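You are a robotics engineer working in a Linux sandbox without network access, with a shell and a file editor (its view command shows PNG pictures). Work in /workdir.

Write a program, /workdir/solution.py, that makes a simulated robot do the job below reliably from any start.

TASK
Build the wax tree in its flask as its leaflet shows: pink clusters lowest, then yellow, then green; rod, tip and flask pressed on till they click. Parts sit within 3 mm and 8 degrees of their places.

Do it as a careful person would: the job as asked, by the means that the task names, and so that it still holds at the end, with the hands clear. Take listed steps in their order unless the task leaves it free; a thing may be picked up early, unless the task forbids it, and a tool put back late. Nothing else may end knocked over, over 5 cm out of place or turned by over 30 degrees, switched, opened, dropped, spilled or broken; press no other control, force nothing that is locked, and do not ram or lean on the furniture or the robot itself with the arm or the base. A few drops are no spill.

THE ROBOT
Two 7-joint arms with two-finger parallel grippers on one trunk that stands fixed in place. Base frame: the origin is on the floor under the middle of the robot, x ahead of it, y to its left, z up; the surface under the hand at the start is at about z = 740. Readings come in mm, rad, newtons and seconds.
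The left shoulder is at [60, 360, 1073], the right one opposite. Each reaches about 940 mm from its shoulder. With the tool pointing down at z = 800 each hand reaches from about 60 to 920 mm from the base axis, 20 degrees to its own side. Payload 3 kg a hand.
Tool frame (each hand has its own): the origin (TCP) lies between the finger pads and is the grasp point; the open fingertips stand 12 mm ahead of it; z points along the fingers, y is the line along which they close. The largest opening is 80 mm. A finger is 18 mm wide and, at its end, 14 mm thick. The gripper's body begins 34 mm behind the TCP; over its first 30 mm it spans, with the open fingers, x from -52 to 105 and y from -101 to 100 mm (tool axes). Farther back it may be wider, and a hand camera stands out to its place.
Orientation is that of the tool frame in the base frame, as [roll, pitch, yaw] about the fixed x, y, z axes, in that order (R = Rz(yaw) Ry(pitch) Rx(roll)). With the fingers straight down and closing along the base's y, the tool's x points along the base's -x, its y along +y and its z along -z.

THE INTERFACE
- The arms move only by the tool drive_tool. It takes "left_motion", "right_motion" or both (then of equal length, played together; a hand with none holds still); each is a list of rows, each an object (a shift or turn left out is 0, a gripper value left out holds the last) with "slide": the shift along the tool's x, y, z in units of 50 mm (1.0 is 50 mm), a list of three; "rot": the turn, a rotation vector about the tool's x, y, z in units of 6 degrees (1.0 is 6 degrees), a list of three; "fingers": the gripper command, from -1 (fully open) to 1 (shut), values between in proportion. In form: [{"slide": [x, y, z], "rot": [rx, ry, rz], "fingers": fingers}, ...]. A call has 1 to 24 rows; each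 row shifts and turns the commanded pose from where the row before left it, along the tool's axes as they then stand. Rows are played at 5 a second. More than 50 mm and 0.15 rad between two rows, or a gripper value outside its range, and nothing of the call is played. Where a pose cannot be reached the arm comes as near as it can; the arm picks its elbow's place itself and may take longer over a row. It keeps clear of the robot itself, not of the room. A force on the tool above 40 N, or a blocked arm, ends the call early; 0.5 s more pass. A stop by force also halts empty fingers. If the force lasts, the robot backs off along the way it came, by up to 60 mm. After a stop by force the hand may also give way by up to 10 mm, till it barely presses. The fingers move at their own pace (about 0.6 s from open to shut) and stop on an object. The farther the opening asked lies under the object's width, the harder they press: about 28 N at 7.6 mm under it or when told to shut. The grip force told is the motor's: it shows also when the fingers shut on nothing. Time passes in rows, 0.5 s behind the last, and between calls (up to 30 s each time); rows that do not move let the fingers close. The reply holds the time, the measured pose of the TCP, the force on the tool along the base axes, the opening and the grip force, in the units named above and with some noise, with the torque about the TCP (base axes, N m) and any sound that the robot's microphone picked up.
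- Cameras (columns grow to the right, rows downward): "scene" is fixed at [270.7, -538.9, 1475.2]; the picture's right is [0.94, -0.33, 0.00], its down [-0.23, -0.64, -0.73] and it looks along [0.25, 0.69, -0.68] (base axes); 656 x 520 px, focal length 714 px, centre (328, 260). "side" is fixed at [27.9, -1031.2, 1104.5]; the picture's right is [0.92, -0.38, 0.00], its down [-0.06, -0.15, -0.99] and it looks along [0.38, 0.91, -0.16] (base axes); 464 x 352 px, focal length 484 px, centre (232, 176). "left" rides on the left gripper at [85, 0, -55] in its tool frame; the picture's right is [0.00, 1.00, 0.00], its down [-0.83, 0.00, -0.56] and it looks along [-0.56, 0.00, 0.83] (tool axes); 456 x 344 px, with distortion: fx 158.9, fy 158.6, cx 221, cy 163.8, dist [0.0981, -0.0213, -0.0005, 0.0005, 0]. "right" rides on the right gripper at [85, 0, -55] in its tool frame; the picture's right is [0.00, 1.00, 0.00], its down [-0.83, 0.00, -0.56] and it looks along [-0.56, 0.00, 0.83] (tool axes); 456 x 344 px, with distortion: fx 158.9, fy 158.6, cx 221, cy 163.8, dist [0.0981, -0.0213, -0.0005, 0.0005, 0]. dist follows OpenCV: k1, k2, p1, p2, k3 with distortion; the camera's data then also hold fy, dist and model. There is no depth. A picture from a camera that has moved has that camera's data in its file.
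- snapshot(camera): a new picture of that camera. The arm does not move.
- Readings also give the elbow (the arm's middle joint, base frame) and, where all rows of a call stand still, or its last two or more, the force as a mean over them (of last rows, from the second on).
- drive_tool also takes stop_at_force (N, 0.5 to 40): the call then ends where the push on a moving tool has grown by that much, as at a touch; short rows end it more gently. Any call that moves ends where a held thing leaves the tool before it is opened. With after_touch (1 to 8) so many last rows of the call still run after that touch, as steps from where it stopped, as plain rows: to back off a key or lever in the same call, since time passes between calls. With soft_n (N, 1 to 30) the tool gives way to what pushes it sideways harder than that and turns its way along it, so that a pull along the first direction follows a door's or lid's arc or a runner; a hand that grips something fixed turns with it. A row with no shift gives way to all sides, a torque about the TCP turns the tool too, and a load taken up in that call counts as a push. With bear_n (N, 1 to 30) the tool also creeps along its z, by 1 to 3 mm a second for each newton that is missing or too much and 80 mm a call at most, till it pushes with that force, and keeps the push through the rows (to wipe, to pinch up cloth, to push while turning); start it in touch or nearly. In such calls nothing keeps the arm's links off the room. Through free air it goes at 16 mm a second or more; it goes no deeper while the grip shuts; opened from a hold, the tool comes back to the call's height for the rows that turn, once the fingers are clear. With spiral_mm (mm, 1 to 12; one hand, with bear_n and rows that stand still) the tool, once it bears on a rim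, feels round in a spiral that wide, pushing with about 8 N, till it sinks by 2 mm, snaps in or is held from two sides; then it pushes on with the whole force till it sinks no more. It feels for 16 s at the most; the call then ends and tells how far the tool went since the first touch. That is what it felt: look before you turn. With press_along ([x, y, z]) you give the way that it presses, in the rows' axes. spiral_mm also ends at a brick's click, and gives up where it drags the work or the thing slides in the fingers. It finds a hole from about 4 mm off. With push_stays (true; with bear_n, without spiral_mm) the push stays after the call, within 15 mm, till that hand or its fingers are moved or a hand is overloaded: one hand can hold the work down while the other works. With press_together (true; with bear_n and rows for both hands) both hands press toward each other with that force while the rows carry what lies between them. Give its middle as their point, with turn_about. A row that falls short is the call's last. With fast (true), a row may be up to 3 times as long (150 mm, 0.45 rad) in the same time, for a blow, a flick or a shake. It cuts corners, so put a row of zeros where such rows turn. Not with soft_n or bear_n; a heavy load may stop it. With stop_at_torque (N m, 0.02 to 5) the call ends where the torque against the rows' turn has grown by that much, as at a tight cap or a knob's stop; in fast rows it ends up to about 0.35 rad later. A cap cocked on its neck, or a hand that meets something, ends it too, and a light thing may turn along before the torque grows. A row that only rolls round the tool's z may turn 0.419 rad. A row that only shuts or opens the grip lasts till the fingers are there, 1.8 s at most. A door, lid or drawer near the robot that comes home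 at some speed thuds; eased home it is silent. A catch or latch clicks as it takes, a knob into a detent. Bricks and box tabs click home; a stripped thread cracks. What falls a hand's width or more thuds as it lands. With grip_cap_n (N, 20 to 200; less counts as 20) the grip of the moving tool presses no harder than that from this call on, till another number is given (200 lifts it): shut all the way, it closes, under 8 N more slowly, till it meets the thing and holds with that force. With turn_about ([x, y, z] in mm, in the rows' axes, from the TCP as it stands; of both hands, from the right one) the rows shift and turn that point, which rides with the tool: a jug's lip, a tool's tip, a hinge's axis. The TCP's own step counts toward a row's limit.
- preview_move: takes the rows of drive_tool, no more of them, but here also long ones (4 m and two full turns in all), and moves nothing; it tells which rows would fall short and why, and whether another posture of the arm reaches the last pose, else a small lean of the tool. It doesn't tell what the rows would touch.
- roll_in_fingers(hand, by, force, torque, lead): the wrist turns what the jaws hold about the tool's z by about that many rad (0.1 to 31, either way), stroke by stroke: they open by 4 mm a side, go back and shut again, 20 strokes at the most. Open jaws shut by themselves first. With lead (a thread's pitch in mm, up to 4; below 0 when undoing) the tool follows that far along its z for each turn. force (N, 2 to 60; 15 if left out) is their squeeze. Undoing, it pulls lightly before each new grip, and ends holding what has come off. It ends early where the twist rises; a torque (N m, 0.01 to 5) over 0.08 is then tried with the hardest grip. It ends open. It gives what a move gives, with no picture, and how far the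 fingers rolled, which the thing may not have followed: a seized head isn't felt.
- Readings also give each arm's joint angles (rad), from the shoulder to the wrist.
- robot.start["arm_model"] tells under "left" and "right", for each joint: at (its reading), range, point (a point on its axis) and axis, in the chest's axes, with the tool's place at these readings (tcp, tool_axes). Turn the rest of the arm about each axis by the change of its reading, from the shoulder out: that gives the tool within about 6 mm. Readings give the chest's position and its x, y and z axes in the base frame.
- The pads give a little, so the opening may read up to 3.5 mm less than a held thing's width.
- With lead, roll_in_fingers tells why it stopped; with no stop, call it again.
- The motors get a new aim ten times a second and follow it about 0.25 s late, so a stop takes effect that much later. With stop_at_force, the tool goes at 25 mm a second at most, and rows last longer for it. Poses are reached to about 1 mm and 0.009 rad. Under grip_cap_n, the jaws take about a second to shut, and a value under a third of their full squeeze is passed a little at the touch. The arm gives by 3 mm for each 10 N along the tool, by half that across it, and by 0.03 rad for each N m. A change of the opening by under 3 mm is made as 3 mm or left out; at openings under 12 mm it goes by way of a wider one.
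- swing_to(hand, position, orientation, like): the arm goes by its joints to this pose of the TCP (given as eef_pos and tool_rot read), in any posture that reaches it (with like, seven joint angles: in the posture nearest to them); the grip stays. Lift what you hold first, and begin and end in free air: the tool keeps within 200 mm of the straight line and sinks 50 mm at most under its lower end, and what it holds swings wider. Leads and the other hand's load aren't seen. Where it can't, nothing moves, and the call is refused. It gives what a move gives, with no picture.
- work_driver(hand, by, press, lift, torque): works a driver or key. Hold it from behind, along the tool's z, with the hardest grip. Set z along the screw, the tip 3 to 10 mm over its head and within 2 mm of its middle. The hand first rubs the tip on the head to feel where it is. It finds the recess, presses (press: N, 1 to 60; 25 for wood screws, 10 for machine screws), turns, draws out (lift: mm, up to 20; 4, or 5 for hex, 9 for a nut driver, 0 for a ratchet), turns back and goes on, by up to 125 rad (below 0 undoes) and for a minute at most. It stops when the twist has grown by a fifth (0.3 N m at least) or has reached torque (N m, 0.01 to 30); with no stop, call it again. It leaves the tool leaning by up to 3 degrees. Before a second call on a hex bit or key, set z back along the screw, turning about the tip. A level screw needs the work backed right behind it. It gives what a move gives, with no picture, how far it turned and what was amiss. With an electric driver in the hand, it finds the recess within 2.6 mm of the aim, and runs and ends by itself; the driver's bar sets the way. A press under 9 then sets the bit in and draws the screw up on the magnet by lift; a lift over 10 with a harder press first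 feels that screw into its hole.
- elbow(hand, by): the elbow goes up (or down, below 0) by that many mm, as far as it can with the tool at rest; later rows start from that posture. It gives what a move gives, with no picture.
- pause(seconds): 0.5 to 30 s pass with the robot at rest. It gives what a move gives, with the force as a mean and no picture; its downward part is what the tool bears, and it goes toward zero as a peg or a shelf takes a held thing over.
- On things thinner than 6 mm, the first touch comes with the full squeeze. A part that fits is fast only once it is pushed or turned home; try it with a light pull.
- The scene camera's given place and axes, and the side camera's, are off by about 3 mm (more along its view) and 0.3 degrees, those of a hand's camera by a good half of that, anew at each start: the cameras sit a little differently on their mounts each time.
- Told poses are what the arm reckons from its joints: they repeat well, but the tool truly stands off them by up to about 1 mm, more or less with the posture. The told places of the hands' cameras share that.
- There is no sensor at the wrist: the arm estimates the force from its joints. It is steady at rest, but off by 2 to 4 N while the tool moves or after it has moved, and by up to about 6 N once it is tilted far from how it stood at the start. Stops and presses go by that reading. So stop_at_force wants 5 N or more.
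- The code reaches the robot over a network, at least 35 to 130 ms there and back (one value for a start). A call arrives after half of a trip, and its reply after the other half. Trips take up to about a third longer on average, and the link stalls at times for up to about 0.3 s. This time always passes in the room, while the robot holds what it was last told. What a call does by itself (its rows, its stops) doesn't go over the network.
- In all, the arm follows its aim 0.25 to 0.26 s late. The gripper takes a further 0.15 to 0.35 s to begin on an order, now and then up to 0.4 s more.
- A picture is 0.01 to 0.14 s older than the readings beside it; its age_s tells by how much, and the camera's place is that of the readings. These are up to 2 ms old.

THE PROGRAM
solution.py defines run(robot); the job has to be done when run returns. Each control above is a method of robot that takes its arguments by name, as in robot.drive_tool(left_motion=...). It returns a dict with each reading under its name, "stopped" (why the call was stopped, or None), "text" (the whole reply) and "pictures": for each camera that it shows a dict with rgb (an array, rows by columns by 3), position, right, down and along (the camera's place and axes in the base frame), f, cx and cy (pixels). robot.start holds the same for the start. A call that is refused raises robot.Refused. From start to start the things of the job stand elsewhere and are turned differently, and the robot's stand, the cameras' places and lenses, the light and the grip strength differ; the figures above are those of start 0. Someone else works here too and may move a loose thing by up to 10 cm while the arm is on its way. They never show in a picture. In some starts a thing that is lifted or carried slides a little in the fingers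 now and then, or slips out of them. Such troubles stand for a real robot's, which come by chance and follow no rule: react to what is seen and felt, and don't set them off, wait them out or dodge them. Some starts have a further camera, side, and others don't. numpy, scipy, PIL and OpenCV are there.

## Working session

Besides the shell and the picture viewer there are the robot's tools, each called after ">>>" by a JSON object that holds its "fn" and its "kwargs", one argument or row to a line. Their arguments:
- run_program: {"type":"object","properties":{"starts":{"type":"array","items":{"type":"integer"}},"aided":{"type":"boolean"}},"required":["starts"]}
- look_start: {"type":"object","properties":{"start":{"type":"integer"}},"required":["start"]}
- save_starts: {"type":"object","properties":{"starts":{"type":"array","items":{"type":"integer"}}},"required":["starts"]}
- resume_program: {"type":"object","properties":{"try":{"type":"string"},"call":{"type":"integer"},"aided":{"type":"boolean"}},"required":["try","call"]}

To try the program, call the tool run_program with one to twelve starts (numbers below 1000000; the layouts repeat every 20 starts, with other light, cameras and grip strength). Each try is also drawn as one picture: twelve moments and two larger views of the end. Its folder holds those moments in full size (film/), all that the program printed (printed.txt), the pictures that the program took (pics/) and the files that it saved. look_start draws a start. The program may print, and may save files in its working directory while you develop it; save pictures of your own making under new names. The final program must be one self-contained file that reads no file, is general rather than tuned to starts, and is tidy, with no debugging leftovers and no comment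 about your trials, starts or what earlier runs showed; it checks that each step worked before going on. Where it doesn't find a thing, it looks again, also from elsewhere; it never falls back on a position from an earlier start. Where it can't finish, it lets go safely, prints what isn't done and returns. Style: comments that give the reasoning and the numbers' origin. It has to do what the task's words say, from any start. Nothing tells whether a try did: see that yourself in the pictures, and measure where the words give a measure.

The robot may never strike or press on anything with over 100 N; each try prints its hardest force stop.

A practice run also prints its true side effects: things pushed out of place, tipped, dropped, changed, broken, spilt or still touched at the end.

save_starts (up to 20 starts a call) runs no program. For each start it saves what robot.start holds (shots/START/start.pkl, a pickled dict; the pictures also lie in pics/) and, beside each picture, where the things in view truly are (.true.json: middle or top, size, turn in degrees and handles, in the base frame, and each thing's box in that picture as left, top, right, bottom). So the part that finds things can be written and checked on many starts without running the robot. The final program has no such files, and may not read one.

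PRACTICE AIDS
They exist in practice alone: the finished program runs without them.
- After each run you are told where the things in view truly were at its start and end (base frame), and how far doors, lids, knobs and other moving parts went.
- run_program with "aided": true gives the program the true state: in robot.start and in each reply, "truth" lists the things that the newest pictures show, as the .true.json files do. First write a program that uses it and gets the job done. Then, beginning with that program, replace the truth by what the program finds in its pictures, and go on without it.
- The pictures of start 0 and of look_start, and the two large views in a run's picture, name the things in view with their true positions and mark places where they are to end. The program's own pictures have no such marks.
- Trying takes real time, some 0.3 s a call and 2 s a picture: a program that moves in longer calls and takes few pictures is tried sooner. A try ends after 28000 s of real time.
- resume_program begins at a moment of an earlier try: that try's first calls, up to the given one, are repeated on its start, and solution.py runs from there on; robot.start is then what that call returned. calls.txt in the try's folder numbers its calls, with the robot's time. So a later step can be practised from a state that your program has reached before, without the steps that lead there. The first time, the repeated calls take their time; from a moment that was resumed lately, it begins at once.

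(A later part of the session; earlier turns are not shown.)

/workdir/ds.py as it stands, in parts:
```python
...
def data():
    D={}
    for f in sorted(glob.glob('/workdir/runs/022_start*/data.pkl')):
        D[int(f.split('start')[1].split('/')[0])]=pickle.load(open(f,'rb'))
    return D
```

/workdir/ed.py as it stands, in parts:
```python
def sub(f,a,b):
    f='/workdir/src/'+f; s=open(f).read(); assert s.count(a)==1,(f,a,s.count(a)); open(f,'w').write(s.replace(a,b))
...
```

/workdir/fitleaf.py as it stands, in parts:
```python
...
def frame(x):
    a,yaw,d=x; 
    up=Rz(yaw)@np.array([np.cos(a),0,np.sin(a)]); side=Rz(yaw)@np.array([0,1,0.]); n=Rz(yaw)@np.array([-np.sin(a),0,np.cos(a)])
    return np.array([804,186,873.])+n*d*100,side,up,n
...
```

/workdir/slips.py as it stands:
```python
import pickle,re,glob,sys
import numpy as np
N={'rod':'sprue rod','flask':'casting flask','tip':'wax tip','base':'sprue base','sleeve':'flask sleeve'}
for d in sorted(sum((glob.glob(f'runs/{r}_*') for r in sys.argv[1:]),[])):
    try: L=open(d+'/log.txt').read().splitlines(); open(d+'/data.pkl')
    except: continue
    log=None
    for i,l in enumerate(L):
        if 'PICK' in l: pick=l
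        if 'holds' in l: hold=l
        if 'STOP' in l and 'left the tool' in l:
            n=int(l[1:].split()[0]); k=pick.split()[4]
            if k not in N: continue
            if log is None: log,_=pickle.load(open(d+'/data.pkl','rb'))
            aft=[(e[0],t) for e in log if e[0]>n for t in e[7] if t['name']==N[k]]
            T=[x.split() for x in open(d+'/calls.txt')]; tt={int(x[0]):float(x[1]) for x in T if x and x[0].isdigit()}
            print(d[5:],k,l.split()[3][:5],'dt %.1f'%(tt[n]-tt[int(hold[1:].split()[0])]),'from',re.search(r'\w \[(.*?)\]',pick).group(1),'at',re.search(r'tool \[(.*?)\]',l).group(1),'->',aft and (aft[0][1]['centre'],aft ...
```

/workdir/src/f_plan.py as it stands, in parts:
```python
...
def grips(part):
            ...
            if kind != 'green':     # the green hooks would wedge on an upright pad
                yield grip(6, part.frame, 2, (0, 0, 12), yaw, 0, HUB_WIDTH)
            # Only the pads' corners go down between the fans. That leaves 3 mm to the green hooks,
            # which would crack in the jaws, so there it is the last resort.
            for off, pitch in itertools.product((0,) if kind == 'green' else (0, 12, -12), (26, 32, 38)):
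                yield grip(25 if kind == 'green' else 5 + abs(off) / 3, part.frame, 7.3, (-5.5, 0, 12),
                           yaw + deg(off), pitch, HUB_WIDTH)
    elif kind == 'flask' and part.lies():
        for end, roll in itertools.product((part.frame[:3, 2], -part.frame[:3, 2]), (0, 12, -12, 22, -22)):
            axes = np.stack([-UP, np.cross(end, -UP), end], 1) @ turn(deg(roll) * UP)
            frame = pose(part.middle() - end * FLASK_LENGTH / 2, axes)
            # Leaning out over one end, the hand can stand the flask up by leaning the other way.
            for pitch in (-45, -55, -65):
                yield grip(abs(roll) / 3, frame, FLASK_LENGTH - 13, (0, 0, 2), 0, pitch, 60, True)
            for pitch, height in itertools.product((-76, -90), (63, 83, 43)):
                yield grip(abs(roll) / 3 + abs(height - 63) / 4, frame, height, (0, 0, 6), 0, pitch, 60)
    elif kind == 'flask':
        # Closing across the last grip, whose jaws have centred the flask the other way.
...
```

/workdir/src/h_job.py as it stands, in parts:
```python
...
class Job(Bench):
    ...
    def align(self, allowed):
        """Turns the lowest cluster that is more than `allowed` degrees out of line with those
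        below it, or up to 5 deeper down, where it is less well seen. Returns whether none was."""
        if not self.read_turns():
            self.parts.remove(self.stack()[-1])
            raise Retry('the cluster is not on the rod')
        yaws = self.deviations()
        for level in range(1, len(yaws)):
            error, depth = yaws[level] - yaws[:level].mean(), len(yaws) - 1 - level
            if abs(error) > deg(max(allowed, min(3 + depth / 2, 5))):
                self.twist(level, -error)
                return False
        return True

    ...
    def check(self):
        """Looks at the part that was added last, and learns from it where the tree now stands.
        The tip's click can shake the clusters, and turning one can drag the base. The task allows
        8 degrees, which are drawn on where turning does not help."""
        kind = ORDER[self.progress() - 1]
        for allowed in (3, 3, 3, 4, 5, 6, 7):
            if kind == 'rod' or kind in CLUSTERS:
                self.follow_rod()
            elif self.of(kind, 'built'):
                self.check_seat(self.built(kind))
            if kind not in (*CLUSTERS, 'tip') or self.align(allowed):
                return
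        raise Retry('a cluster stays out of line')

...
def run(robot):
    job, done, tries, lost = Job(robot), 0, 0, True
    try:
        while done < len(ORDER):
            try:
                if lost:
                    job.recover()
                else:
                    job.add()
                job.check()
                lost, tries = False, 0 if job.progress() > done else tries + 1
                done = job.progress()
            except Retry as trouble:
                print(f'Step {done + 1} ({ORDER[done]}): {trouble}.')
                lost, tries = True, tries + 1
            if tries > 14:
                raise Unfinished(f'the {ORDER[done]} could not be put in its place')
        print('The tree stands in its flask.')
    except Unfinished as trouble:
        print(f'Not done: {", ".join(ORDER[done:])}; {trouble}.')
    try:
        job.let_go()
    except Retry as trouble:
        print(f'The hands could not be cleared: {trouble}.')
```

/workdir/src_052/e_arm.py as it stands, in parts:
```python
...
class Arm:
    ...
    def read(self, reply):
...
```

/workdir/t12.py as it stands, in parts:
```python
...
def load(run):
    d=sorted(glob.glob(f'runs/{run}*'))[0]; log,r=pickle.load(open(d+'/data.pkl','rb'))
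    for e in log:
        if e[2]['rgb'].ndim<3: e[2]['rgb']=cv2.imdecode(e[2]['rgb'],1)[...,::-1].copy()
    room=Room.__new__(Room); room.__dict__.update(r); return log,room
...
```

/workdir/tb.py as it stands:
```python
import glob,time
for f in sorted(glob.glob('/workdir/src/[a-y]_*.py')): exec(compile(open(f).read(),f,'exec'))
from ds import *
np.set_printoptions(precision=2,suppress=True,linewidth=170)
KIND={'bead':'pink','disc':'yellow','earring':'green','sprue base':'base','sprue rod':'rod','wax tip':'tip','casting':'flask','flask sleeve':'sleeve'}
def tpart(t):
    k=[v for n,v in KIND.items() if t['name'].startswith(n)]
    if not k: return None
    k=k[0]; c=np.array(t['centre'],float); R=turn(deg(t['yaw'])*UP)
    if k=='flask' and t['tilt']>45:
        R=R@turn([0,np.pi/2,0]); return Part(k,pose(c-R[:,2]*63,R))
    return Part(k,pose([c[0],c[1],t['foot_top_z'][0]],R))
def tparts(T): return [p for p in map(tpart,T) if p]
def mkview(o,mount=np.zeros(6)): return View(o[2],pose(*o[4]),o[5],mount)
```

>>> {"fn": "run_program", "kwargs": {
  "starts": [326,346,344,353,354,355,358,359,341,356,351,348],
  "aided": true
}}

```text
start 326: the program ran to its end; ended at 1092 s after 741 calls; force stops 0; side effects: none; picture: runs/053_start326/film.png
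truly, at the start (base frame, mm): sprue base middle [514.0, -51.0, 748.0], turned -122.0 degrees; bead cluster middle [799.0, 232.0, 746.0], turned -118.0 degrees; bead cluster middle [503.0, 46.0, 746.0], turned -137.0 degrees; disc cluster middle [492.0, 261.0, 746.0], turned 123.0 degrees; disc cluster middle [642.0, 26.0, 746.0], turned -57.0 degrees; earring cluster middle [828.0, 171.0, 746.0], turned -175.0 degrees; earring cluster middle [610.0, 153.0, 746.0], turned -51.0 degrees; earring cluster middle [721.0, 381.0, 746.0], turned 164.0 degrees; earring cluster middle [597.0, 305.0, 746.0], turned 21.0 degrees; flask sleeve middle [648.0, -65.0, 757.0], turned -34.0 degrees; sprue rod middle [755.0, 20.0, 805.0], turned -90.0 degrees; wax tip middle [743.0, 201.0, 747.0], turned -24.0 degrees; casting flask middle [790.0, -120.0, 770.0], turned 11.0 degrees; end plate middle [608.0, -280.0, 753.0], turned -90.0 degrees; hatch panel middle [740.0, -263.0, 786.0], turned 180.0 degrees; barrel panel middle [740.0, -305.0, 786.0], turned 0.0 degrees
truly, at the end (base frame, mm): sprue base middle [516.0, -48.0, 748.0], turned -122.0 degrees; bead cluster middle [516.0, -48.0, 776.0], turned -122.0 degrees; bead cluster middle [516.0, -48.0, 766.0], turned 148.0 degrees; disc cluster middle [516.0, -48.0, 787.0], turned -34.0 degrees; disc cluster middle [516.0, -48.0, 798.0], turned 56.0 degrees; earring cluster middle [516.0, -48.0, 843.0], turned 57.0 degrees; earring cluster middle [516.0, -49.0, 832.0], turned 148.0 degrees; earring cluster middle [516.0, -48.0, 810.0], turned -30.0 degrees; earring cluster middle [516.0, -48.0, 821.0], turned 56.0 degrees; flask sleeve middle [516.0, -48.0, 877.0], turned -36.0 degrees; sprue rod middle [516.0, -48.0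, 802.0], turned -90.0 degrees; wax tip middle [516.0, -48.0, 857.0], turned -24.0 degrees; casting flask middle [516.0, -48.0, 809.0], turned -147.0 degrees; end plate middle [608.0, -280.0, 753.0], turned -90.0 degrees; hatch panel middle [740.0, -263.0, 786.0], turned 180.0 degrees; barrel panel middle [740.0, -305.0, 786.0], turned 0.0 degrees
Step 12 (flask): stopped in row 5 (right hand): the held thing left the tool; the commanded pose is now the measured one.
The tree stands in its flask.
yaws [0, 0, -2, -2, 2, -2, 0, -1] tilts [0, 0, 0, 0, 0, 0, 0, 0]
rod z746 t0 d0 tip z849 t0 d0 flask z746 t0 d0 sleeve z860 t0 d0
[741 1092s] cpu 20

start 346: the program ran to its end; ended at 1229 s after 833 calls; force stops 0; side effects: none; picture: runs/053_start346/film.png
truly, at the start (base frame, mm): sprue base middle [514.0, -51.0, 748.0], turned -122.0 degrees; bead cluster middle [799.0, 232.0, 746.0], turned -118.0 degrees; bead cluster middle [503.0, 46.0, 746.0], turned -137.0 degrees; disc cluster middle [492.0, 261.0, 746.0], turned 123.0 degrees; disc cluster middle [642.0, 26.0, 746.0], turned -57.0 degrees; earring cluster middle [828.0, 171.0, 746.0], turned -175.0 degrees; earring cluster middle [610.0, 153.0, 746.0], turned -51.0 degrees; earring cluster middle [721.0, 381.0, 746.0], turned 164.0 degrees; earring cluster middle [597.0, 305.0, 746.0], turned 21.0 degrees; flask sleeve middle [648.0, -64.0, 757.0], turned -34.0 degrees; sprue rod middle [755.0, 20.0, 805.0], turned -90.0 degrees; wax tip middle [743.0, 202.0, 747.0], turned -24.0 degrees; casting flask middle [790.0, -120.0, 770.0], turned 11.0 degrees; end plate middle [608.0, -280.0, 753.0], turned -90.0 degrees; hatch panel middle [740.0, -263.0, 786.0], turned 180.0 degrees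; barrel panel middle [740.0, -305.0, 786.0], turned 0.0 degrees
truly, at the end (base frame, mm): sprue base middle [516.0, -51.0, 748.0], turned -121.0 degrees; bead cluster middle [516.0, -51.0, 776.0], turned -120.0 degrees; bead cluster middle [517.0, -51.0, 766.0], turned 150.0 degrees; disc cluster middle [517.0, -52.0, 787.0], turned -30.0 degrees; disc cluster middle [516.0, -51.0, 798.0], turned 60.0 degrees; earring cluster middle [517.0, -52.0, 843.0], turned 59.0 degrees; earring cluster middle [516.0, -52.0, 821.0], turned 61.0 degrees; earring cluster middle [517.0, -51.0, 810.0], turned -30.0 degrees; earring cluster middle [516.0, -52.0, 832.0], turned 151.0 degrees; flask sleeve middle [516.0, -52.0, 877.0], turned -35.0 degrees; sprue rod middle [516.0, -51.0, 802.0], turned -90.0 degrees; wax tip middle [516.0, -51.0, 857.0], turned -25.0 degrees; casting flask middle [516.0, -51.0, 809.0], turned 150.0 degrees; end plate middle [608.0, -280.0, 753.0], turned -90.0 degrees; hatch panel middle [740.0, -263.0, 786.0], turned 180.0 degrees; barrel panel middle [740.0, -305.0, 786.0], turned 0.0 degrees
Step 6 (yellow): the yellow is not where it should be.
Step 11 (tip): stopped in row 5 (left hand): the held thing left the tool; the commanded pose is now the measured one.
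Step 12 (flask): stopped in row 4 (left hand): the held thing left the tool; the commanded pose is now the measured one.
The tree stands in its flask.
yaws [0, 0, 0, 0, 0, 1, 1, -1] tilts [0, 0, 0, 0, 0, 0, 0, 0]
rod z746 t0 d0 tip z849 t0 d0 flask z746 t180 d0 sleeve z860 t0 d1
[833 1229s] cpu 28

start 344: the program ran to its end; ended at 1130 s after 738 calls; force stops 0; side effects: none; picture: runs/053_start344/film.png
truly, at the start (base frame, mm): sprue base middle [723.0, 251.0, 748.0], turned -166.0 degrees; bead cluster middle [566.0, 416.0, 746.0], turned 173.0 degrees; bead cluster middle [646.0, 162.0, 746.0], turned -151.0 degrees; disc cluster middle [598.0, 86.0, 746.0], turned -42.0 degrees; disc cluster middle [385.0, 266.0, 746.0], turned -99.0 degrees; earring cluster middle [648.0, 345.0, 746.0], turned 40.0 degrees; earring cluster middle [562.0, 232.0, 746.0], turned 144.0 degrees; earring cluster middle [522.0, -2.0, 746.0], turned -1.0 degrees; earring cluster middle [413.0, 116.0, 746.0], turned -90.0 degrees; flask sleeve middle [439.0, -84.0, 757.0], turned -154.0 degrees; sprue rod middle [655.0, 20.0, 805.0], turned -90.0 degrees; wax tip middle [517.0, 163.0, 747.0], turned -144.0 degrees; casting flask middle [643.0, -125.0, 770.0], turned 148.0 degrees; end plate middle [508.0, -280.0, 753.0], turned -90.0 degrees; hatch panel middle [640.0, -263.0, 786.0], turned 180.0 degrees; barrel panel middle [640.0, -305.0, 786.0], turned 0.0 degrees
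truly, at the end (base frame, mm): sprue base middle [490.0, 329.0, 748.0], turned -171.0 degrees; bead cluster middle [490.0, 330.0, 776.0], turned 118.0 degrees; bead cluster middle [490.0, 330.0, 766.0], turned -150.0 degrees; disc cluster middle [490.0, 329.0, 787.0], turned 27.0 degrees; disc cluster middle [490.0, 329.0, 798.0], turned 118.0 degrees; earring cluster middle [490.0, 329.0, 810.0], turned 28.0 degrees; earring cluster middle [490.0, 329.0, 832.0], turned -150.0 degrees; earring cluster middle [490.0, 330.0, 843.0], turned -61.0 degrees; earring cluster middle [490.0, 330.0, 821.0], turned 119.0 degrees; flask sleeve middle [491.0, 329.0, 877.0], turned -154.0 degrees; sprue rod middle [490.0, 329.0, 802.0], turned -90.0 degrees; wax tip middle [490.0, 329.0, 857.0], turned -144.0 degrees; casting flask middle [490.0, 329.0, 809.0], turned 75.0 degrees; bearing bush middle [408.0, -425.0, 748.0], turned -90.0 degrees; contact ring middle [465.0, -454.0, 746.0], turned -90.0 degrees; shaft spacer middle [475.0, -398.0, 751.0], turned -90.0 degrees
Step 1 (base): the base is not where it should be.
slid rod 2 at 115
The tree stands in its flask.
yaws [0, -2, -3, -2, -2, -1, 0, -1] tilts [0, 0, 0, 0, 0, 0, 0, 0]
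rod z746 t0 d0 tip z849 t0 d0 flask z746 t0 d0 sleeve z860 t0 d1
[738 1130s] cpu 22

start 353: the program ran to its end; ended at 1263 s after 810 calls; force stops 0; side effects: none; picture: runs/053_start353/film.png
truly, at the start (base frame, mm): sprue base middle [742.0, 116.0, 748.0], turned 166.0 degrees; bead cluster middle [859.0, 30.0, 746.0], turned 4.0 degrees; bead cluster middle [645.0, 445.0, 746.0], turned -44.0 degrees; disc cluster middle [611.0, 179.0, 746.0], turned 131.0 degrees; disc cluster middle [836.0, 108.0, 746.0], turned -65.0 degrees; earring cluster middle [762.0, 296.0, 746.0], turned -159.0 degrees; earring cluster middle [586.0, 325.0, 746.0], turned 63.0 degrees; earring cluster middle [680.0, 288.0, 746.0], turned 5.0 degrees; earring cluster middle [850.0, 177.0, 746.0], turned -52.0 degrees; flask sleeve middle [637.0, 44.0, 757.0], turned 88.0 degrees; sprue rod middle [755.0, 20.0, 805.0], turned -90.0 degrees; wax tip middle [617.0, 119.0, 747.0], turned -172.0 degrees; casting flask middle [591.0, -81.0, 770.0], turned -51.0 degrees; hatch panel middle [740.0, -263.0, 786.0], turned 180.0 degrees; end plate middle [608.0, -280.0, 753.0], turned -90.0 degrees; barrel panel middle [740.0, -305.0, 786.0], turned 0.0 degrees
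truly, at the end (base frame, mm): sprue base middle [521.0, 133.0, 748.0], turned 167.0 degrees; bead cluster middle [521.0, 133.0, 776.0], turned -134.0 degrees; bead cluster middle [521.0, 133.0, 766.0], turned -44.0 degrees; disc cluster middle [521.0, 134.0, 787.0], turned -44.0 degrees; disc cluster middle [520.0, 134.0, 798.0], turned 46.0 degrees; earring cluster middle [521.0, 133.0, 810.0], turned -45.0 degrees; earring cluster middle [520.0, 133.0, 832.0], turned 136.0 degrees; earring cluster middle [520.0, 133.0, 821.0], turned -134.0 degrees; earring cluster middle [520.0, 133.0, 843.0], turned 46.0 degrees; flask sleeve middle [520.0, 133.0, 877.0], turned 88.0 degrees; sprue rod middle [521.0, 133.0, 802.0], turned -90.0 degrees; wax tip middle [521.0, 133.0, 858.0], turned 128.0 degrees; casting flask middle [521.0, 133.0, 809.0], turned 165.0 degrees; bearing bush middle [508.0, -425.0, 748.0], turned -90.0 degrees
Step 5 (yellow): the yellow is not where it should be.
The tree stands in its flask.
yaws [0, 0, 0, 0, -1, 0, 0, 0] tilts [0, 0, 0, 0, 0, 0, 0, 0]
rod z746 t0 d0 tip z850 t0 d0 flask z746 t180 d0 sleeve z860 t0 d1
[810 1262s] cpu 23

start 354: the program ran to its end; ended at 1044 s after 734 calls; force stops 0; side effects: none; picture: runs/053_start354/film.png
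truly, at the start (base frame, mm): sprue base middle [538.0, 123.0, 748.0], turned -154.0 degrees; bead cluster middle [605.0, -144.0, 746.0], turned 19.0 degrees; bead cluster middle [650.0, 357.0, 746.0], turned 83.0 degrees; disc cluster middle [486.0, 285.0, 746.0], turned 177.0 degrees; disc cluster middle [562.0, 326.0, 746.0], turned 109.0 degrees; earring cluster middle [436.0, 173.0, 746.0], turned 12.0 degrees; earring cluster middle [710.0, 260.0, 746.0], turned 63.0 degrees; earring cluster middle [641.0, 239.0, 746.0], turned -7.0 degrees; earring cluster middle [432.0, -32.0, 746.0], turned 78.0 degrees; flask sleeve middle [427.0, 54.0, 757.0], turned 33.0 degrees; sprue rod middle [655.0, 20.0, 805.0], turned -90.0 degrees; wax tip middle [536.0, 255.0, 747.0], turned 150.0 degrees; casting flask middle [739.0, 110.0, 770.0], turned -99.0 degrees; end plate middle [508.0, -280.0, 753.0], turned -90.0 degrees; hatch panel middle [640.0, -263.0, 786.0], turned 180.0 degrees
truly, at the end (base frame, mm): sprue base middle [540.0, 123.0, 748.0], turned -154.0 degrees; bead cluster middle [539.0, 123.0, 776.0], turned 93.0 degrees; bead cluster middle [540.0, 122.0, 766.0], turned -179.0 degrees; disc cluster middle [540.0, 123.0, 798.0], turned 93.0 degrees; disc cluster middle [539.0, 122.0, 787.0], turned -177.0 degrees; earring cluster middle [539.0, 122.0, 832.0], turned 3.0 degrees; earring cluster middle [539.0, 122.0, 810.0], turned 3.0 degrees; earring cluster middle [539.0, 122.0, 821.0], turned -87.0 degrees; earring cluster middle [540.0, 123.0, 843.0], turned -85.0 degrees; flask sleeve middle [539.0, 122.0, 877.0], turned 31.0 degrees; sprue rod middle [540.0, 123.0, 802.0], turned -90.0 degrees; wax tip middle [540.0, 123.0, 857.0], turned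 150.0 degrees; casting flask middle [540.0, 123.0, 809.0], turned -117.0 degrees; wax tree leaflet middle [898.0, 174.0, 873.0], turned -91.0 degrees; bearing bush middle [408.0, -425.0, 748.0], turned -90.0 degrees; contact ring middle [465.0, -454.0, 746.0], turned -90.0 degrees
Step 12 (flask): the flask is not where it should be.
Step 12 (flask): stopped in row 5 (left hand): the force on the tool changed by as much as was asked; the commanded pose now lies 
The tree stands in its flask.
yaws [0, 2, 2, 2, 2, 2, 2, 4] tilts [0, 0, 0, 0, 0, 0, 0, 0]
rod z746 t0 d0 tip z849 t0 d0 flask z746 t180 d0 sleeve z860 t0 d1
[734 1044s] cpu 22

start 355: the program ran to its end; ended at 971 s after 633 calls; force stops 0; side effects: none; picture: runs/053_start355/film.png
truly, at the start (base frame, mm): sprue base middle [403.0, 74.0, 748.0], turned -92.0 degrees; bead cluster middle [542.0, 192.0, 746.0], turned -41.0 degrees; bead cluster middle [522.0, 299.0, 746.0], turned 118.0 degrees; disc cluster middle [380.0, 217.0, 746.0], turned 177.0 degrees; disc cluster middle [543.0, -85.0, 746.0], turned 21.0 degrees; earring cluster middle [605.0, 313.0, 746.0], turned 47.0 degrees; earring cluster middle [559.0, 45.0, 746.0], turned -133.0 degrees; earring cluster middle [590.0, 405.0, 746.0], turned 21.0 degrees; earring cluster middle [727.0, 43.0, 746.0], turned -19.0 degrees; flask sleeve middle [621.0, -110.0, 757.0], turned 90.0 degrees; sprue rod middle [655.0, 20.0, 805.0], turned -90.0 degrees; wax tip middle [473.0, 389.0, 747.0], turned 179.0 degrees; casting flask middle [719.0, 249.0, 770.0], turned 143.0 degrees; end plate middle [508.0, -280.0, 753.0], turned -90.0 degrees; hatch panel middle [640.0, -263.0, 786.0], turned 180.0 degrees; barrel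 panel middle [640.0, -305.0, 786.0], turned 0.0 degrees
truly, at the end (base frame, mm): sprue base middle [402.0, 73.0, 748.0], turned -94.0 degrees; bead cluster middle [402.0, 73.0, 776.0], turned 91.0 degrees; bead cluster middle [402.0, 73.0, 766.0], turned -179.0 degrees; disc cluster middle [402.0, 73.0, 787.0], turned 1.0 degrees; disc cluster middle [402.0, 73.0, 798.0], turned -89.0 degrees; earring cluster middle [402.0, 73.0, 843.0], turned 92.0 degrees; earring cluster middle [403.0, 73.0, 821.0], turned 92.0 degrees; earring cluster middle [402.0, 73.0, 810.0], turned -179.0 degrees; earring cluster middle [403.0, 73.0, 832.0], turned 2.0 degrees; flask sleeve middle [402.0, 72.0, 877.0], turned 89.0 degrees; sprue rod middle [402.0, 73.0, 802.0], turned -92.0 degrees; wax tip middle [402.0, 73.0, 857.0], turned 177.0 degrees; casting flask middle [402.0, 73.0, 809.0], turned -149.0 degrees; bearing bush middle [408.0, -425.0, 748.0], turned -90.0 degrees; contact ring middle [465.0, -454.0, 746.0], turned -90.0 degrees; end plate middle [508.0, -280.0, 753.0], turned -90.0 degrees
spiral at 579 [401.9, 72.3, 856.3] 
The tree stands in its flask.
yaws [0, 0, 0, 0, 0, 1, 1, 1] tilts [0, 0, 0, 0, 0, 0, 0, 0]
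rod z746 t0 d0 tip z850 t0 d0 flask z746 t180 d0 sleeve z860 t0 d1
[633 970s] cpu 16

start 358: the program ran to its end; ended at 1188 s after 769 calls; force stops 0; side effects: none; picture: runs/053_start358/film.png
truly, at the start (base frame, mm): sprue base middle [312.0, -61.0, 748.0], turned -13.0 degrees; bead cluster middle [287.0, 261.0, 746.0], turned -61.0 degrees; bead cluster middle [352.0, 397.0, 746.0], turned 36.0 degrees; disc cluster middle [530.0, 509.0, 746.0], turned 41.0 degrees; disc cluster middle [422.0, 229.0, 746.0], turned 92.0 degrees; earring cluster middle [547.0, 394.0, 746.0], turned -22.0 degrees; earring cluster middle [360.0, 285.0, 746.0], turned 140.0 degrees; earring cluster middle [503.0, 146.0, 746.0], turned -61.0 degrees; earring cluster middle [554.0, 293.0, 746.0], turned -136.0 degrees; flask sleeve middle [432.0, -13.0, 757.0], turned 136.0 degrees; sprue rod middle [555.0, 70.0, 805.0], turned -90.0 degrees; wax tip middle [344.0, 118.0, 747.0], turned 105.0 degrees; casting flask middle [640.0, 18.0, 770.0], turned -54.0 degrees; hatch panel middle [540.0, -213.0, 786.0], turned 180.0 degrees; barrel panel middle [540.0, -255.0, 786.0], turned 0.0 degrees; end plate middle [408.0, -230.0, 753.0], turned -90.0 degrees
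truly, at the end (base frame, mm): sprue base middle [453.0, 331.0, 748.0], turned -14.0 degrees; bead cluster middle [453.0, 331.0, 776.0], turned 103.0 degrees; bead cluster middle [453.0, 331.0, 766.0], turned 14.0 degrees; disc cluster middle [452.0, 331.0, 787.0], turned 13.0 degrees; disc cluster middle [453.0, 331.0, 798.0], turned -77.0 degrees; earring cluster middle [453.0, 331.0, 810.0], turned 15.0 degrees; earring cluster middle [453.0, 330.0, 843.0], turned -75.0 degrees; earring cluster middle [453.0, 330.0, 832.0], turned -165.0 degrees; earring cluster middle [453.0, 330.0, 821.0], turned 104.0 degrees; flask sleeve middle [452.0, 331.0, 877.0], turned 134.0 degrees; sprue rod middle [453.0, 331.0, 802.0], turned -90.0 degrees; wax tip middle [453.0, 331.0, 857.0], turned 105.0 degrees; casting flask middle [453.0, 331.0, 809.0], turned 73.0 degrees; contact ring middle [365.0, -404.0, 746.0], turned -90.0 degrees; bearing bush middle [308.0, -375.0, 748.0], turned -90.0 degrees; shaft spacer middle [375.0, -348.0, 751.0], turned -90.0 degrees
The tree stands in its flask.
yaws [0, -1, -1, -1, 1, 0, 1, 1] tilts [0, 0, 0, 0, 0, 0, 0, 0]
rod z746 t0 d0 tip z849 t0 d0 flask z746 t0 d0 sleeve z860 t0 d1
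[769 1188s] cpu 22

start 359: the program ran to its end; ended at 1212 s after 814 calls; force stops 0; side effects: none; picture: runs/053_start359/film.png
truly, at the start (base frame, mm): sprue base middle [643.0, 397.0, 748.0], turned 40.0 degrees; bead cluster middle [655.0, -14.0, 746.0], turned -7.0 degrees; bead cluster middle [764.0, 363.0, 746.0], turned 84.0 degrees; disc cluster middle [529.0, 375.0, 746.0], turned 83.0 degrees; disc cluster middle [774.0, 120.0, 746.0], turned -144.0 degrees; earring cluster middle [572.0, 198.0, 746.0], turned 36.0 degrees; earring cluster middle [552.0, 106.0, 746.0], turned -119.0 degrees; earring cluster middle [497.0, 208.0, 746.0], turned -173.0 degrees; earring cluster middle [651.0, 206.0, 746.0], turned -160.0 degrees; flask sleeve middle [616.0, -112.0, 757.0], turned 78.0 degrees; sprue rod middle [755.0, 20.0, 805.0], turned -90.0 degrees; wax tip middle [640.0, 95.0, 747.0], turned 78.0 degrees; casting flask middle [782.0, -112.0, 770.0], turned -19.0 degrees; hatch panel middle [740.0, -263.0, 786.0], turned 180.0 degrees; barrel panel middle [740.0, -305.0, 786.0], turned 0.0 degrees; end plate middle [608.0, -280.0, 753.0], turned -90.0 degrees
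truly, at the end (base frame, mm): sprue base middle [651.0, 330.0, 748.0], turned 40.0 degrees; bead cluster middle [651.0, 330.0, 766.0], turned -3.0 degrees; bead cluster middle [651.0, 330.0, 776.0], turned -93.0 degrees; disc cluster middle [651.0, 330.0, 798.0], turned 87.0 degrees; disc cluster middle [651.0, 330.0, 787.0], turned 177.0 degrees; earring cluster middle [651.0, 330.0, 810.0], turned -4.0 degrees; earring cluster middle [652.0, 330.0, 832.0], turned 177.0 degrees; earring cluster middle [652.0, 330.0, 821.0], turned -92.0 degrees; earring cluster middle [652.0, 330.0, 843.0], turned 87.0 degrees; flask sleeve middle [651.0, 329.0, 877.0], turned 79.0 degrees; sprue rod middle [651.0, 330.0, 802.0], turned -90.0 degrees; wax tip middle [651.0, 330.0, 857.0], turned 78.0 degrees; casting flask middle [651.0, 330.0, 809.0], turned 61.0 degrees; wax tree leaflet middle [998.0, 123.0, 873.0], turned -94.0 degrees; bearing bush middle [508.0, -425.0, 748.0], turned -90.0 degrees
The tree stands in its flask.
yaws [0, 0, 0, 0, -1, 1, 0, 0] tilts [0, 0, 0, 0, 0, 0, 0, 0]
rod z746 t0 d0 tip z849 t0 d0 flask z746 t180 d0 sleeve z860 t0 d1
[814 1212s] cpu 18

start 341: the program ran to its end; ended at 1098 s after 754 calls; force stops 0; side effects: none; picture: runs/053_start341/film.png
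truly, at the start (base frame, mm): sprue base middle [734.0, 231.0, 748.0], turned 81.0 degrees; bead cluster middle [745.0, 124.0, 746.0], turned -64.0 degrees; bead cluster middle [650.0, 152.0, 746.0], turned 2.0 degrees; disc cluster middle [592.0, 388.0, 746.0], turned 114.0 degrees; disc cluster middle [851.0, 326.0, 746.0], turned -56.0 degrees; earring cluster middle [566.0, 128.0, 746.0], turned 56.0 degrees; earring cluster middle [559.0, 239.0, 746.0], turned 94.0 degrees; earring cluster middle [622.0, 307.0, 746.0], turned 101.0 degrees; earring cluster middle [583.0, 7.0, 746.0], turned 119.0 degrees; flask sleeve middle [626.0, -125.0, 757.0], turned 75.0 degrees; sprue rod middle [755.0, 20.0, 805.0], turned -90.0 degrees; wax tip middle [630.0, 94.0, 747.0], turned 17.0 degrees; casting flask middle [795.0, -117.0, 770.0], turned -92.0 degrees; end plate middle [608.0, -280.0, 753.0], turned -90.0 degrees; hatch panel middle [740.0, -263.0, 786.0], turned 180.0 degrees; barrel panel middle [740.0, -305.0, 786.0], turned 0.0 degrees
truly, at the end (base frame, mm): sprue base middle [672.0, 232.0, 748.0], turned 112.0 degrees; bead cluster middle [672.0, 232.0, 776.0], turned 90.0 degrees; bead cluster middle [672.0, 232.0, 766.0], turned 0.0 degrees; disc cluster middle [671.0, 233.0, 787.0], turned 179.0 degrees; disc cluster middle [672.0, 232.0, 798.0], turned -91.0 degrees; earring cluster middle [672.0, 232.0, 821.0], turned -92.0 degrees; earring cluster middle [672.0, 233.0, 810.0], turned 180.0 degrees; earring cluster middle [672.0, 232.0, 843.0], turned 90.0 degrees; earring cluster middle [672.0, 233.0, 832.0], turned 180.0 degrees; flask sleeve middle [672.0, 232.0, 877.0], turned 45.0 degrees; sprue rod middle [672.0, 232.0, 802.0], turned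 -90.0 degrees; wax tip middle [672.0, 232.0, 857.0], turned 16.0 degrees; casting flask middle [672.0, 232.0, 809.0], turned 30.0 degrees; wax tree leaflet middle [1012.0, 148.0, 873.0], turned -90.0 degrees; bearing bush middle [508.0, -425.0, 748.0], turned -90.0 degrees
Step 9 (green): the green is not where it should be.
The tree stands in its flask.
yaws [0, 0, -1, -1, 0, -2, 0, 0] tilts [0, 0, 0, 0, 0, 0, 0, 0]
rod z746 t0 d0 tip z849 t0 d0 flask z746 t180 d0 sleeve z860 t0 d0
[754 1098s] cpu 23

start 356: the program ran to its end; ended at 910 s after 613 calls; force stops 0; side effects: none; picture: runs/053_start356/film.png
truly, at the start (base frame, mm): sprue base middle [390.0, 143.0, 748.0], turned -13.0 degrees; bead cluster middle [754.0, 185.0, 746.0], turned 39.0 degrees; bead cluster middle [693.0, 352.0, 746.0], turned -30.0 degrees; disc cluster middle [526.0, 318.0, 746.0], turned 42.0 degrees; disc cluster middle [577.0, 111.0, 746.0], turned 162.0 degrees; earring cluster middle [490.0, 164.0, 746.0], turned -90.0 degrees; earring cluster middle [581.0, 222.0, 746.0], turned -73.0 degrees; earring cluster middle [500.0, 15.0, 746.0], turned -160.0 degrees; earring cluster middle [591.0, 39.0, 746.0], turned -9.0 degrees; flask sleeve middle [590.0, -47.0, 757.0], turned 167.0 degrees; sprue rod middle [655.0, 20.0, 805.0], turned -90.0 degrees; wax tip middle [655.0, -69.0, 747.0], turned 95.0 degrees; casting flask middle [740.0, -135.0, 770.0], turned 65.0 degrees; end plate middle [508.0, -280.0, 753.0], turned -90.0 degrees; hatch panel middle [640.0, -263.0, 786.0], turned 180.0 degrees; barrel panel middle [640.0, -305.0, 786.0], turned 0.0 degrees
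truly, at the end (base frame, mm): sprue base middle [391.0, 143.0, 748.0], turned -12.0 degrees; bead cluster middle [391.0, 143.0, 776.0], turned 91.0 degrees; bead cluster middle [391.0, 143.0, 766.0], turned 1.0 degrees; disc cluster middle [391.0, 143.0, 787.0], turned 1.0 degrees; disc cluster middle [391.0, 143.0, 798.0], turned -89.0 degrees; earring cluster middle [391.0, 143.0, 821.0], turned 89.0 degrees; earring cluster middle [390.0, 143.0, 810.0], turned 1.0 degrees; earring cluster middle [391.0, 143.0, 832.0], turned -180.0 degrees; earring cluster middle [391.0, 143.0, 843.0], turned 92.0 degrees; flask sleeve middle [392.0, 143.0, 877.0], turned 166.0 degrees; sprue rod middle [391.0, 143.0, 802.0], turned -90.0 degrees; wax tip middle [391.0, 143.0, 857.0], turned 95.0 degrees; casting flask middle [391.0, 143.0, 809.0], turned -136.0 degrees; bearing bush middle [408.0, -425.0, 748.0], turned -90.0 degrees; contact ring middle [465.0, -454.0, 746.0], turned -90.0 degrees; shaft spacer middle [475.0, -398.0, 751.0], turned -90.0 degrees
The tree stands in its flask.
yaws [0, 0, 0, 0, 0, -2, -1, 1] tilts [0, 0, 0, 0, 0, 0, 0, 0]
rod z746 t0 d0 tip z849 t0 d0 flask z746 t180 d0 sleeve z860 t0 d1
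[613 910s] cpu 17

start 351: the program ran to its end; ended at 1296 s after 847 calls; force stops 0; side effects: none; picture: runs/053_start351/film.png
truly, at the start (base frame, mm): sprue base middle [531.0, 119.0, 748.0], turned -96.0 degrees; bead cluster middle [384.0, 354.0, 746.0], turned 180.0 degrees; bead cluster middle [329.0, 227.0, 746.0], turned -106.0 degrees; disc cluster middle [448.0, 121.0, 746.0], turned 143.0 degrees; disc cluster middle [653.0, 9.0, 746.0], turned -169.0 degrees; earring cluster middle [480.0, -1.0, 746.0], turned 68.0 degrees; earring cluster middle [342.0, 149.0, 746.0], turned -75.0 degrees; earring cluster middle [306.0, 317.0, 746.0], turned 144.0 degrees; earring cluster middle [418.0, 247.0, 746.0], turned 52.0 degrees; flask sleeve middle [636.0, -136.0, 757.0], turned -105.0 degrees; sprue rod middle [555.0, 20.0, 805.0], turned -90.0 degrees; wax tip middle [554.0, 205.0, 747.0], turned -162.0 degrees; casting flask middle [638.0, 179.0, 770.0], turned 65.0 degrees; hatch panel middle [540.0, -263.0, 786.0], turned 180.0 degrees; barrel panel middle [540.0, -305.0, 786.0], turned 0.0 degrees; barrel panel middle [540.0, -343.0, 786.0], turned 0.0 degrees
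truly, at the end (base frame, mm): sprue base middle [329.0, -90.0, 748.0], turned -112.0 degrees; bead cluster middle [329.0, -90.0, 776.0], turned 45.0 degrees; bead cluster middle [329.0, -90.0, 766.0], turned 135.0 degrees; disc cluster middle [329.0, -90.0, 787.0], turned -48.0 degrees; disc cluster middle [329.0, -90.0, 798.0], turned 42.0 degrees; earring cluster middle [329.0, -91.0, 821.0], turned -138.0 degrees; earring cluster middle [329.0, -90.0, 832.0], turned 131.0 degrees; earring cluster middle [330.0, -91.0, 843.0], turned -138.0 degrees; earring cluster middle [329.0, -90.0, 810.0], turned -48.0 degrees; flask sleeve middle [329.0, -91.0, 877.0], turned -107.0 degrees; sprue rod middle [329.0, -90.0, 802.0], turned -91.0 degrees; wax tip middle [329.0, -90.0, 857.0], turned -162.0 degrees; casting flask middle [329.0, -90.0, 809.0], turned -163.0 degrees; end plate middle [408.0, -280.0, 753.0], turned -90.0 degrees; hatch panel middle [540.0, -263.0, 786.0], turned 180.0 degrees; barrel panel middle [540.0, -305.0, 786.0], turned 0.0 degrees
The tree stands in its flask.
yaws [0, 0, -3, -3, -3, -3, -4, -3] tilts [0, 0, 0, 0, 0, 0, 0, 0]
rod z746 t0 d0 tip z849 t0 d0 flask z746 t0 d0 sleeve z860 t0 d1
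[847 1296s] cpu 19

start 348: the program ran to its end; ended at 1335 s after 877 calls; force stops 0; side effects: none; picture: runs/053_start348/film.png
truly, at the start (base frame, mm): sprue base middle [511.0, -74.0, 748.0], turned -82.0 degrees; bead cluster middle [290.0, 242.0, 746.0], turned 103.0 degrees; bead cluster middle [563.0, 142.0, 746.0], turned 57.0 degrees; disc cluster middle [457.0, 246.0, 746.0], turned -36.0 degrees; disc cluster middle [544.0, 401.0, 746.0], turned -165.0 degrees; earring cluster middle [627.0, 35.0, 746.0], turned -153.0 degrees; earring cluster middle [650.0, 132.0, 746.0], turned 9.0 degrees; earring cluster middle [382.0, 222.0, 746.0], turned -128.0 degrees; earring cluster middle [576.0, 311.0, 746.0], turned -64.0 degrees; flask sleeve middle [461.0, 165.0, 757.0], turned 3.0 degrees; sprue rod middle [555.0, 20.0, 805.0], turned -90.0 degrees; wax tip middle [583.0, -113.0, 747.0], turned 41.0 degrees; casting flask middle [336.0, -111.0, 770.0], turned -162.0 degrees; hatch panel middle [540.0, -263.0, 786.0], turned 180.0 degrees; barrel panel middle [540.0, -305.0, 786.0], turned 0.0 degrees; wax tree leaflet middle [804.0, 53.0, 873.0], turned -93.0 degrees
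truly, at the end (base frame, mm): sprue base middle [331.0, 70.0, 748.0], turned -82.0 degrees; bead cluster middle [331.0, 70.0, 776.0], turned -41.0 degrees; bead cluster middle [331.0, 70.0, 766.0], turned 48.0 degrees; earring cluster middle [331.0, 70.0, 832.0], turned -132.0 degrees; earring cluster middle [330.0, 70.0, 843.0], turned -37.0 degrees; earring cluster middle [331.0, 70.0, 810.0], turned 49.0 degrees; earring cluster middle [331.0, 70.0, 821.0], turned 138.0 degrees; flask sleeve middle [331.0, 70.0, 877.0], turned 0.0 degrees; sprue rod middle [331.0, 70.0, 802.0], turned -90.0 degrees; wax tip middle [331.0, 70.0, 857.0], turned 42.0 degrees; casting flask middle [331.0, 70.0, 809.0], turned 15.0 degrees; bearing bush middle [308.0, -425.0, 748.0], turned -90.0 degrees; contact ring middle [365.0, -454.0, 746.0], turned -90.0 degrees; shaft spacer middle [375.0, -398.0, 751.0], turned -90.0 degrees; barrel cage middle [490.0, -480.0, 816.0], turned -90.0 degrees; end plate middle [408.0, -280.0, 753.0], turned -90.0 degrees
Step 3 (pink): the pink is not where it should be.
Step 12 (flask): the left hand stays 6 mm short of its aim.
The tree stands in its flask.
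yaws [0, 1, 1, 1, 1, 0, 0, 5] tilts [0, 0, 0, 0, 0, 0, 0, 0]
rod z746 t0 d0 tip z849 t0 d0 flask z746 t180 d0 sleeve z860 t0 d0
[877 1335s] cpu 26
```

```bash
cd /workdir; python3 slips.py '053*'; grep "TURNS\|TWIST\|RELEASE tip\|RELEASE flask" runs/053_start348/log.txt | tail -8 | cut -c1-160; awk '/PICK .* flask/{f=1} f' runs/053_start354/log.txt | head -24 | cut -c1-170; python3 - <<'EOF'
import pickle,numpy as np
for s in (348,354):
    log,_=pickle.load(open(f'runs/053_start{s}/data.pkl','rb'))
    last=None
    for e in log:
        for t in e[7]:
            if 'earring' in t['name'] and abs(t['centre'][2]-843)<2:
                if t['yaw']!=last: print(s,e[0],t['yaw'],end='; ')
                last=t['yaw']
    print()
EOF
```

```text
053_start326 flask drive dt 2.2 from  790.9 -120.3  770.  at 330.2, 329.6, 1119.4 -> ([794.0, -102.0, 770.0], 90)
053_start346 tip drive dt 3.1 from 743.  200.6 746.1 at 742.4, 200.1, 899.7 -> ([738.0, 200.0, 747.0], 0)
053_start346 flask drive dt 2.0 from 570.4 310.5 770.  at 592.7, 344.8, 814.4 -> ([569.0, 308.0, 770.0], 90)
[645 1005s] TURNS True [ 0.  2.  0.  1.  1.  1. -1.  1.] err [ 0.  1. -1. -0. -0. -0.  1. -0.] match 0.75 far 0.62 without 0.24 shift [0.5 0. ]
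[668 1043s] RELEASE tip built tcp [329.8  69.7 864.6] grip 16.2 36.8
[689 1072s] TURNS True [ 0.  2.  0.  1.  1.  1. -0.  4.] err [ 0.  1. -1. -0. -0. -0. -0. -1.] match 0.83 far 0.66 without 0.23 shift [-0.5 -0.5]
[689 1072s] TWIST 7 -3.0
[720 1115s] TURNS True [ 0.  2.  0.  1.  1.  1. -0.  2.] err [ 0.  1. -1. -0. -0. -0. -0. -0.] match 0.83 far 0.68 without 0.35 shift [ 0.  -0.5]
[774 1187s] TURNS True [ 0.  2.  0.  1.  1.  1. -0.  2.] err [ 0.  1. -1. -0. -0. -0. -0. -0.] match 0.82 far 0.67 without 0.37 shift [ 0.5 -0.5]
[797 1218s] RELEASE flask loose tcp [425.8 -83.7 854.8] grip 59.6 36.3
[824 1264s] RELEASE flask built tcp [330.8  70.  855.6] grip 59.6 36.5
[501 724s] PICK left flask [743.3 107.8 770. ] cost 39 w 60.0 z [0.24, 0.2, -0.95]
Step 12 (flask): the flask is not where it should be.
[532 758s] SURVEY 13 missing [] left 535.0 ceil 881.0 881.0
[543 774s]   meas tip built xyz ov 0.93 d [-0.1  0.2  0.6] rot [0. 0. 0.] err 0.2 0.3 0.6 yaw 0.0 tilt 0
[549 782s] TURNS True [0. 3. 2. 1. 2. 1. 2. 4.] err [ 1.  1. -0. -1. -0. -1. -0. -0.] match 0.76 far 0.61 without 0.27 shift [0.5 0. ]
[549 782s] PICK left flask [727.9  43.7 770. ] cost 18 w 60.0 z [0.21, -0.62, -0.76]
[553 786s]   meas flask loose xyw ov 0.98 d [-0.5  1.   0. ] rot [-0.  -0.  -0.6] err 1.0 -0.4 0.0 yaw 0.0 tilt 90
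[558 793s]   meas flask loose xyw ov 0.98 d [-0.2  0.2  0. ] rot [0.  0.  0.1] err 0.7 -0.2 0.0 yaw 0.0 tilt 90
[560 798s] STOP drive_tool row 5 (left hand): changed by as much as was asked [735.1, 95.8, 774.0] [-0.6, -0.8, 1.2] 
Step 12 (flask): stopped in row 5 (left hand): the force on the tool changed by as much as was asked; the commanded pose now lies on the row's line, as far along as the t
[588 830s] SURVEY 13 missing [] left 535.0 ceil 881.0 881.0
[599 846s]   meas tip built xyz ov 0.94 d [ 0.  -0.2  0.3] rot [0. 0. 0.] err 0.3 0.1 0.3 yaw 0.0 tilt 0
[605 854s] TURNS True [0. 3. 2. 1. 2. 1. 2. 4.] err [ 1.  1. -0. -1. -0. -1. -0. -0.] match 0.77 far 0.62 without 0.27 shift [0.5 0. ]
[605 854s] PICK left flask [726.8  44.3 770. ] cost 44 w 60.0 z [0.16, -0.27, -0.95]
[609 859s]   meas flask loose xyw ov 0.97 d [ 0. -0.  0.] rot [ 0.   0.  -0.1] err 1.0 -0.7 0.0 yaw 0.0 tilt 90
[614 866s]   meas flask loose xyw ov 0.98 d [0.1 0.3 0. ] rot [-0.   0.   0.3] err 0.9 -0.4 0.0 yaw 0.0 tilt 90
[618 873s]   holds 59.9 42.0
[630 889s]   INHAND flask [0.3 0.2 0.1] tilt 90 59.9 42.1
[632 899s] STOP drive_tool row 17 (left hand): changed by as much as was asked [643.9, 306.2, 775.1] [-1.2, 0.2, -0.9] 
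[632 899s] RELEASE flask loose tcp [643.9 306.2 775.1] grip 59.9 42.1
[635 903s] PICK left flask [629.1 290.8 770. ] cost 9 w 60.0 z [-0.5, -0.5, -0.71]
[640 910s]   meas flask loose xyw ov 0.99 d [ 2.  -1.3  0. ] rot [-0.  -0.   0.3] err 0.9 -0.3 0.0 yaw 0.0 tilt 90
[645 917s]   meas flask loose xyw ov 0.99 d [-0.4 -0.2  0. ] rot [-0. -0.  0.] err 0.5 -0.5 0.0 yaw 0.0 tilt 90
[648 923s]   holds 59.5 42.1
348 633 -41.0; 348 677 -37.0; 348 708 -40.0; 348 833 -37.0; 
354 448 -85.0; 
```

```bash
cd /workdir; cat t8.py | head -60; python3 - <<'EOF'
import pickle,numpy as np,glob
for d in sorted(glob.glob('runs/04[4-8]_*')+glob.glob('runs/053_*')):
    L=open(d+'/log.txt').read().splitlines()
    n=[int(l[1:].split()[0]) for l in L if 'RELEASE flask built' in l]
    if not n: continue
    log,_=pickle.load(open(d+'/data.pkl','rb'))
    a={};b={}
    for e in log:
        for t in e[7]:
            if 'cluster' in t['name'] and 760<t['centre'][2]<846:
                (a if e[0]<n[0]-12 else b if e[0]>n[0] else {})[round((t['centre'][2]-765.5)/11)]=t['yaw']
    dd=[(b[k]-a[k]+90)%180-90 for k in sorted(b) if k in a]
    dd=np.array(dd)-np.median(dd)
    if np.abs(dd).max()>1: print(d[5:],dd)
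EOF
```

```text
exec(open('tb.py').read())
from multiprocessing import Pool
class R: pass
def rooms():
    RM={}
    for d in glob.glob('runs/04[45]_*'): RM[int(d.split('start')[1])%20]=pickle.load(open(d+'/data.pkl','rb'))[1]
    return RM
import os
if not os.path.exists('rooms2.pkl'): pickle.dump(rooms(),open('rooms2.pkl','wb'))
RM=pickle.load(open('rooms2.pkl','rb')); L=pickle.load(open('layouts.pkl','rb'))
def mkjob(n):
    r=R(); r.start=pickle.load(open(f'shots/{n}/start.pkl','rb')); J=Job(r); J.room=Room.__new__(Room); J.room.__dict__.update(RM[n]); J.left.wall=J.room.wall; J.parts=tparts(L[n]); return J
def one(n):
    t0=time.time(); J=mkjob(n); out=''; base=J.of('base')[0]; J.parts.remove(base)
    for k in ORDER[1:]:
        b=J.choose(J.of(k))
        if b is None: out+=' %s:NONE'%k; J.parts.remove(J.of(k)[0]); continue
        if b[2].cost>4: out+=' %s:%s%.0f/w%.0f'%(k,'R'*(b[0].side=='right'),b[2].cost,b[2].width)
        J.parts.remove(b[1])
    return '%d %s %.0fs'%(n,out,time.time()-t0)
if __name__=='__main__': print('\n'.join(Pool(2).map(one,range(20))))
044_start27 [-0.5  0.5 -0.5 -0.5  0.5  0.5 -0.5  1.5]
045_start213 [-1.5 -1.5 -1.5  1.5 -0.5  0.5  0.5  1.5]
045_start214 [ 1.5 -0.5 -0.5  0.5  0.5 -0.5 -0.5  0.5]
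053_start348 [ 0.  0.  0.  0.  0. -1.  0.  3.]
```

```bash
cd /workdir; python3 - <<'EOF'
from ed import *
sub('f_plan.py','''        for end, roll in itertools.product((part.frame[:3, 2], -part.frame[:3, 2]), (0, 12, -12, 22, -22)):
''','''        # Rolled by more than 17 degrees round the flask, the lower finger would meet the table.
        for end, roll in itertools.product((part.frame[:3, 2], -part.frame[:3, 2]), (0, 10, -10, 17, -17)):
''')
sub('h_job.py','min(3 + depth / 2, 5)','min(2.5 + 0.6 * depth, 5)')
sub('h_job.py','(3, 3, 3, 4, 5, 6, 7)','(2.5, 2.5, 3, 3, 4, 5, 6, 7)')
sub('h_job.py','''            except Retry as trouble:
                print(f'Step''','''            except (Retry, robot.Refused) as trouble:
                print(f'Step''')
sub('h_job.py','''    except Retry as trouble:
        print(f'The hands''','''    except (Retry, robot.Refused) as trouble:
        print(f'The hands''')
EOF
./mk.sh; python3 t8.py; awk 'length>108 {print FILENAME":"FNR": "$0}' src/[a-y]_*.py; python3 -m pyflakes solution.py 2>&1 | head
```

```text
0  green:23/w47 flask:35/w60 0s
1  flask:R35/w60 1s
2  flask:35/w60 0s
3  pink:24/w46 flask:35/w60 0s
4  yellow:6/w17 yellow:22/w45 flask:35/w60 0s
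5  flask:13/w60 sleeve:23/w5 0s
6  green:28/w47 flask:46/w60 1s
7  yellow:6/w17 tip:NONE flask:12/w60 1s
8  pink:26/w46 green:28/w47 flask:9/w60 1s
9  tip:NONE flask:35/w60 1s
10  green:26/w47 tip:23/w17 flask:35/w60 0s
11  pink:23/w46 pink:24/w46 yellow:34/w17 green:28/w47 flask:35/w60 1s
12  flask:35/w60 0s
13  pink:34/w17 yellow:23/w45 green:23/w47 flask:35/w60 1s
14  flask:41/w60 0s
15  flask:35/w60 0s
16  green:27/w47 flask:41/w60 1s
17  pink:23/w46 tip:26/w17 flask:35/w60 0s
18  pink:24/w46 pink:31/w17 green:23/w47 flask:35/w60 0s
19  flask:40/w60 1s
src/d_room.py:38:         middle = ys[ndimage.uniform_filter1d(hidden, int(LEAFLET_WIDTH / CELL))[band].argmax() + band.argmax()]
src/d_room.py:73:         kit = [cv2.dilate(view.draw([part.corners() for part in parts]), np.ones((7, 7))) > 0 for view in views]
src/f_plan.py:31:         return [pose(edge + UP * min(1, angle), turn(np.cross(axis, UP) * angle)) @ shifted(self.tool(), -edge)
src/g_bench.py:30:         self.offsets = itertools.cycle([[0, 0, 0], [-100, -150, 0], [100, 150, 0], [100, -150, 0], [-100, 150, 0]])
src/g_bench.py:152:         if overlap < (0.25 if probe.kind == 'rim' else 0.5) or distance(probe.frame, part.frame) > 2 * reach:
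src/g_bench.py:227:                            and other.kind != 'rod' and np.linalg.norm(other.middle() - part.middle()) < 200),
src/g_bench.py:265:         if not (arm.pinch(grip.width) if part.kind in CLUSTERS else arm.clamp(grip.width, part.kind == 'base')):
src/g_bench.py:309:         options = [(3 * angle_between(arm.tool, arm.carrying(frame)) + outward(arm.carrying(frame)), (frame,))
src/h_job.py:148:         sides = [[pose(spot, hand_axes(axis + side + half)) for half in (0, np.pi)] for side in (0, np.pi / 2)]
python3.13: No module named pyflakes
```

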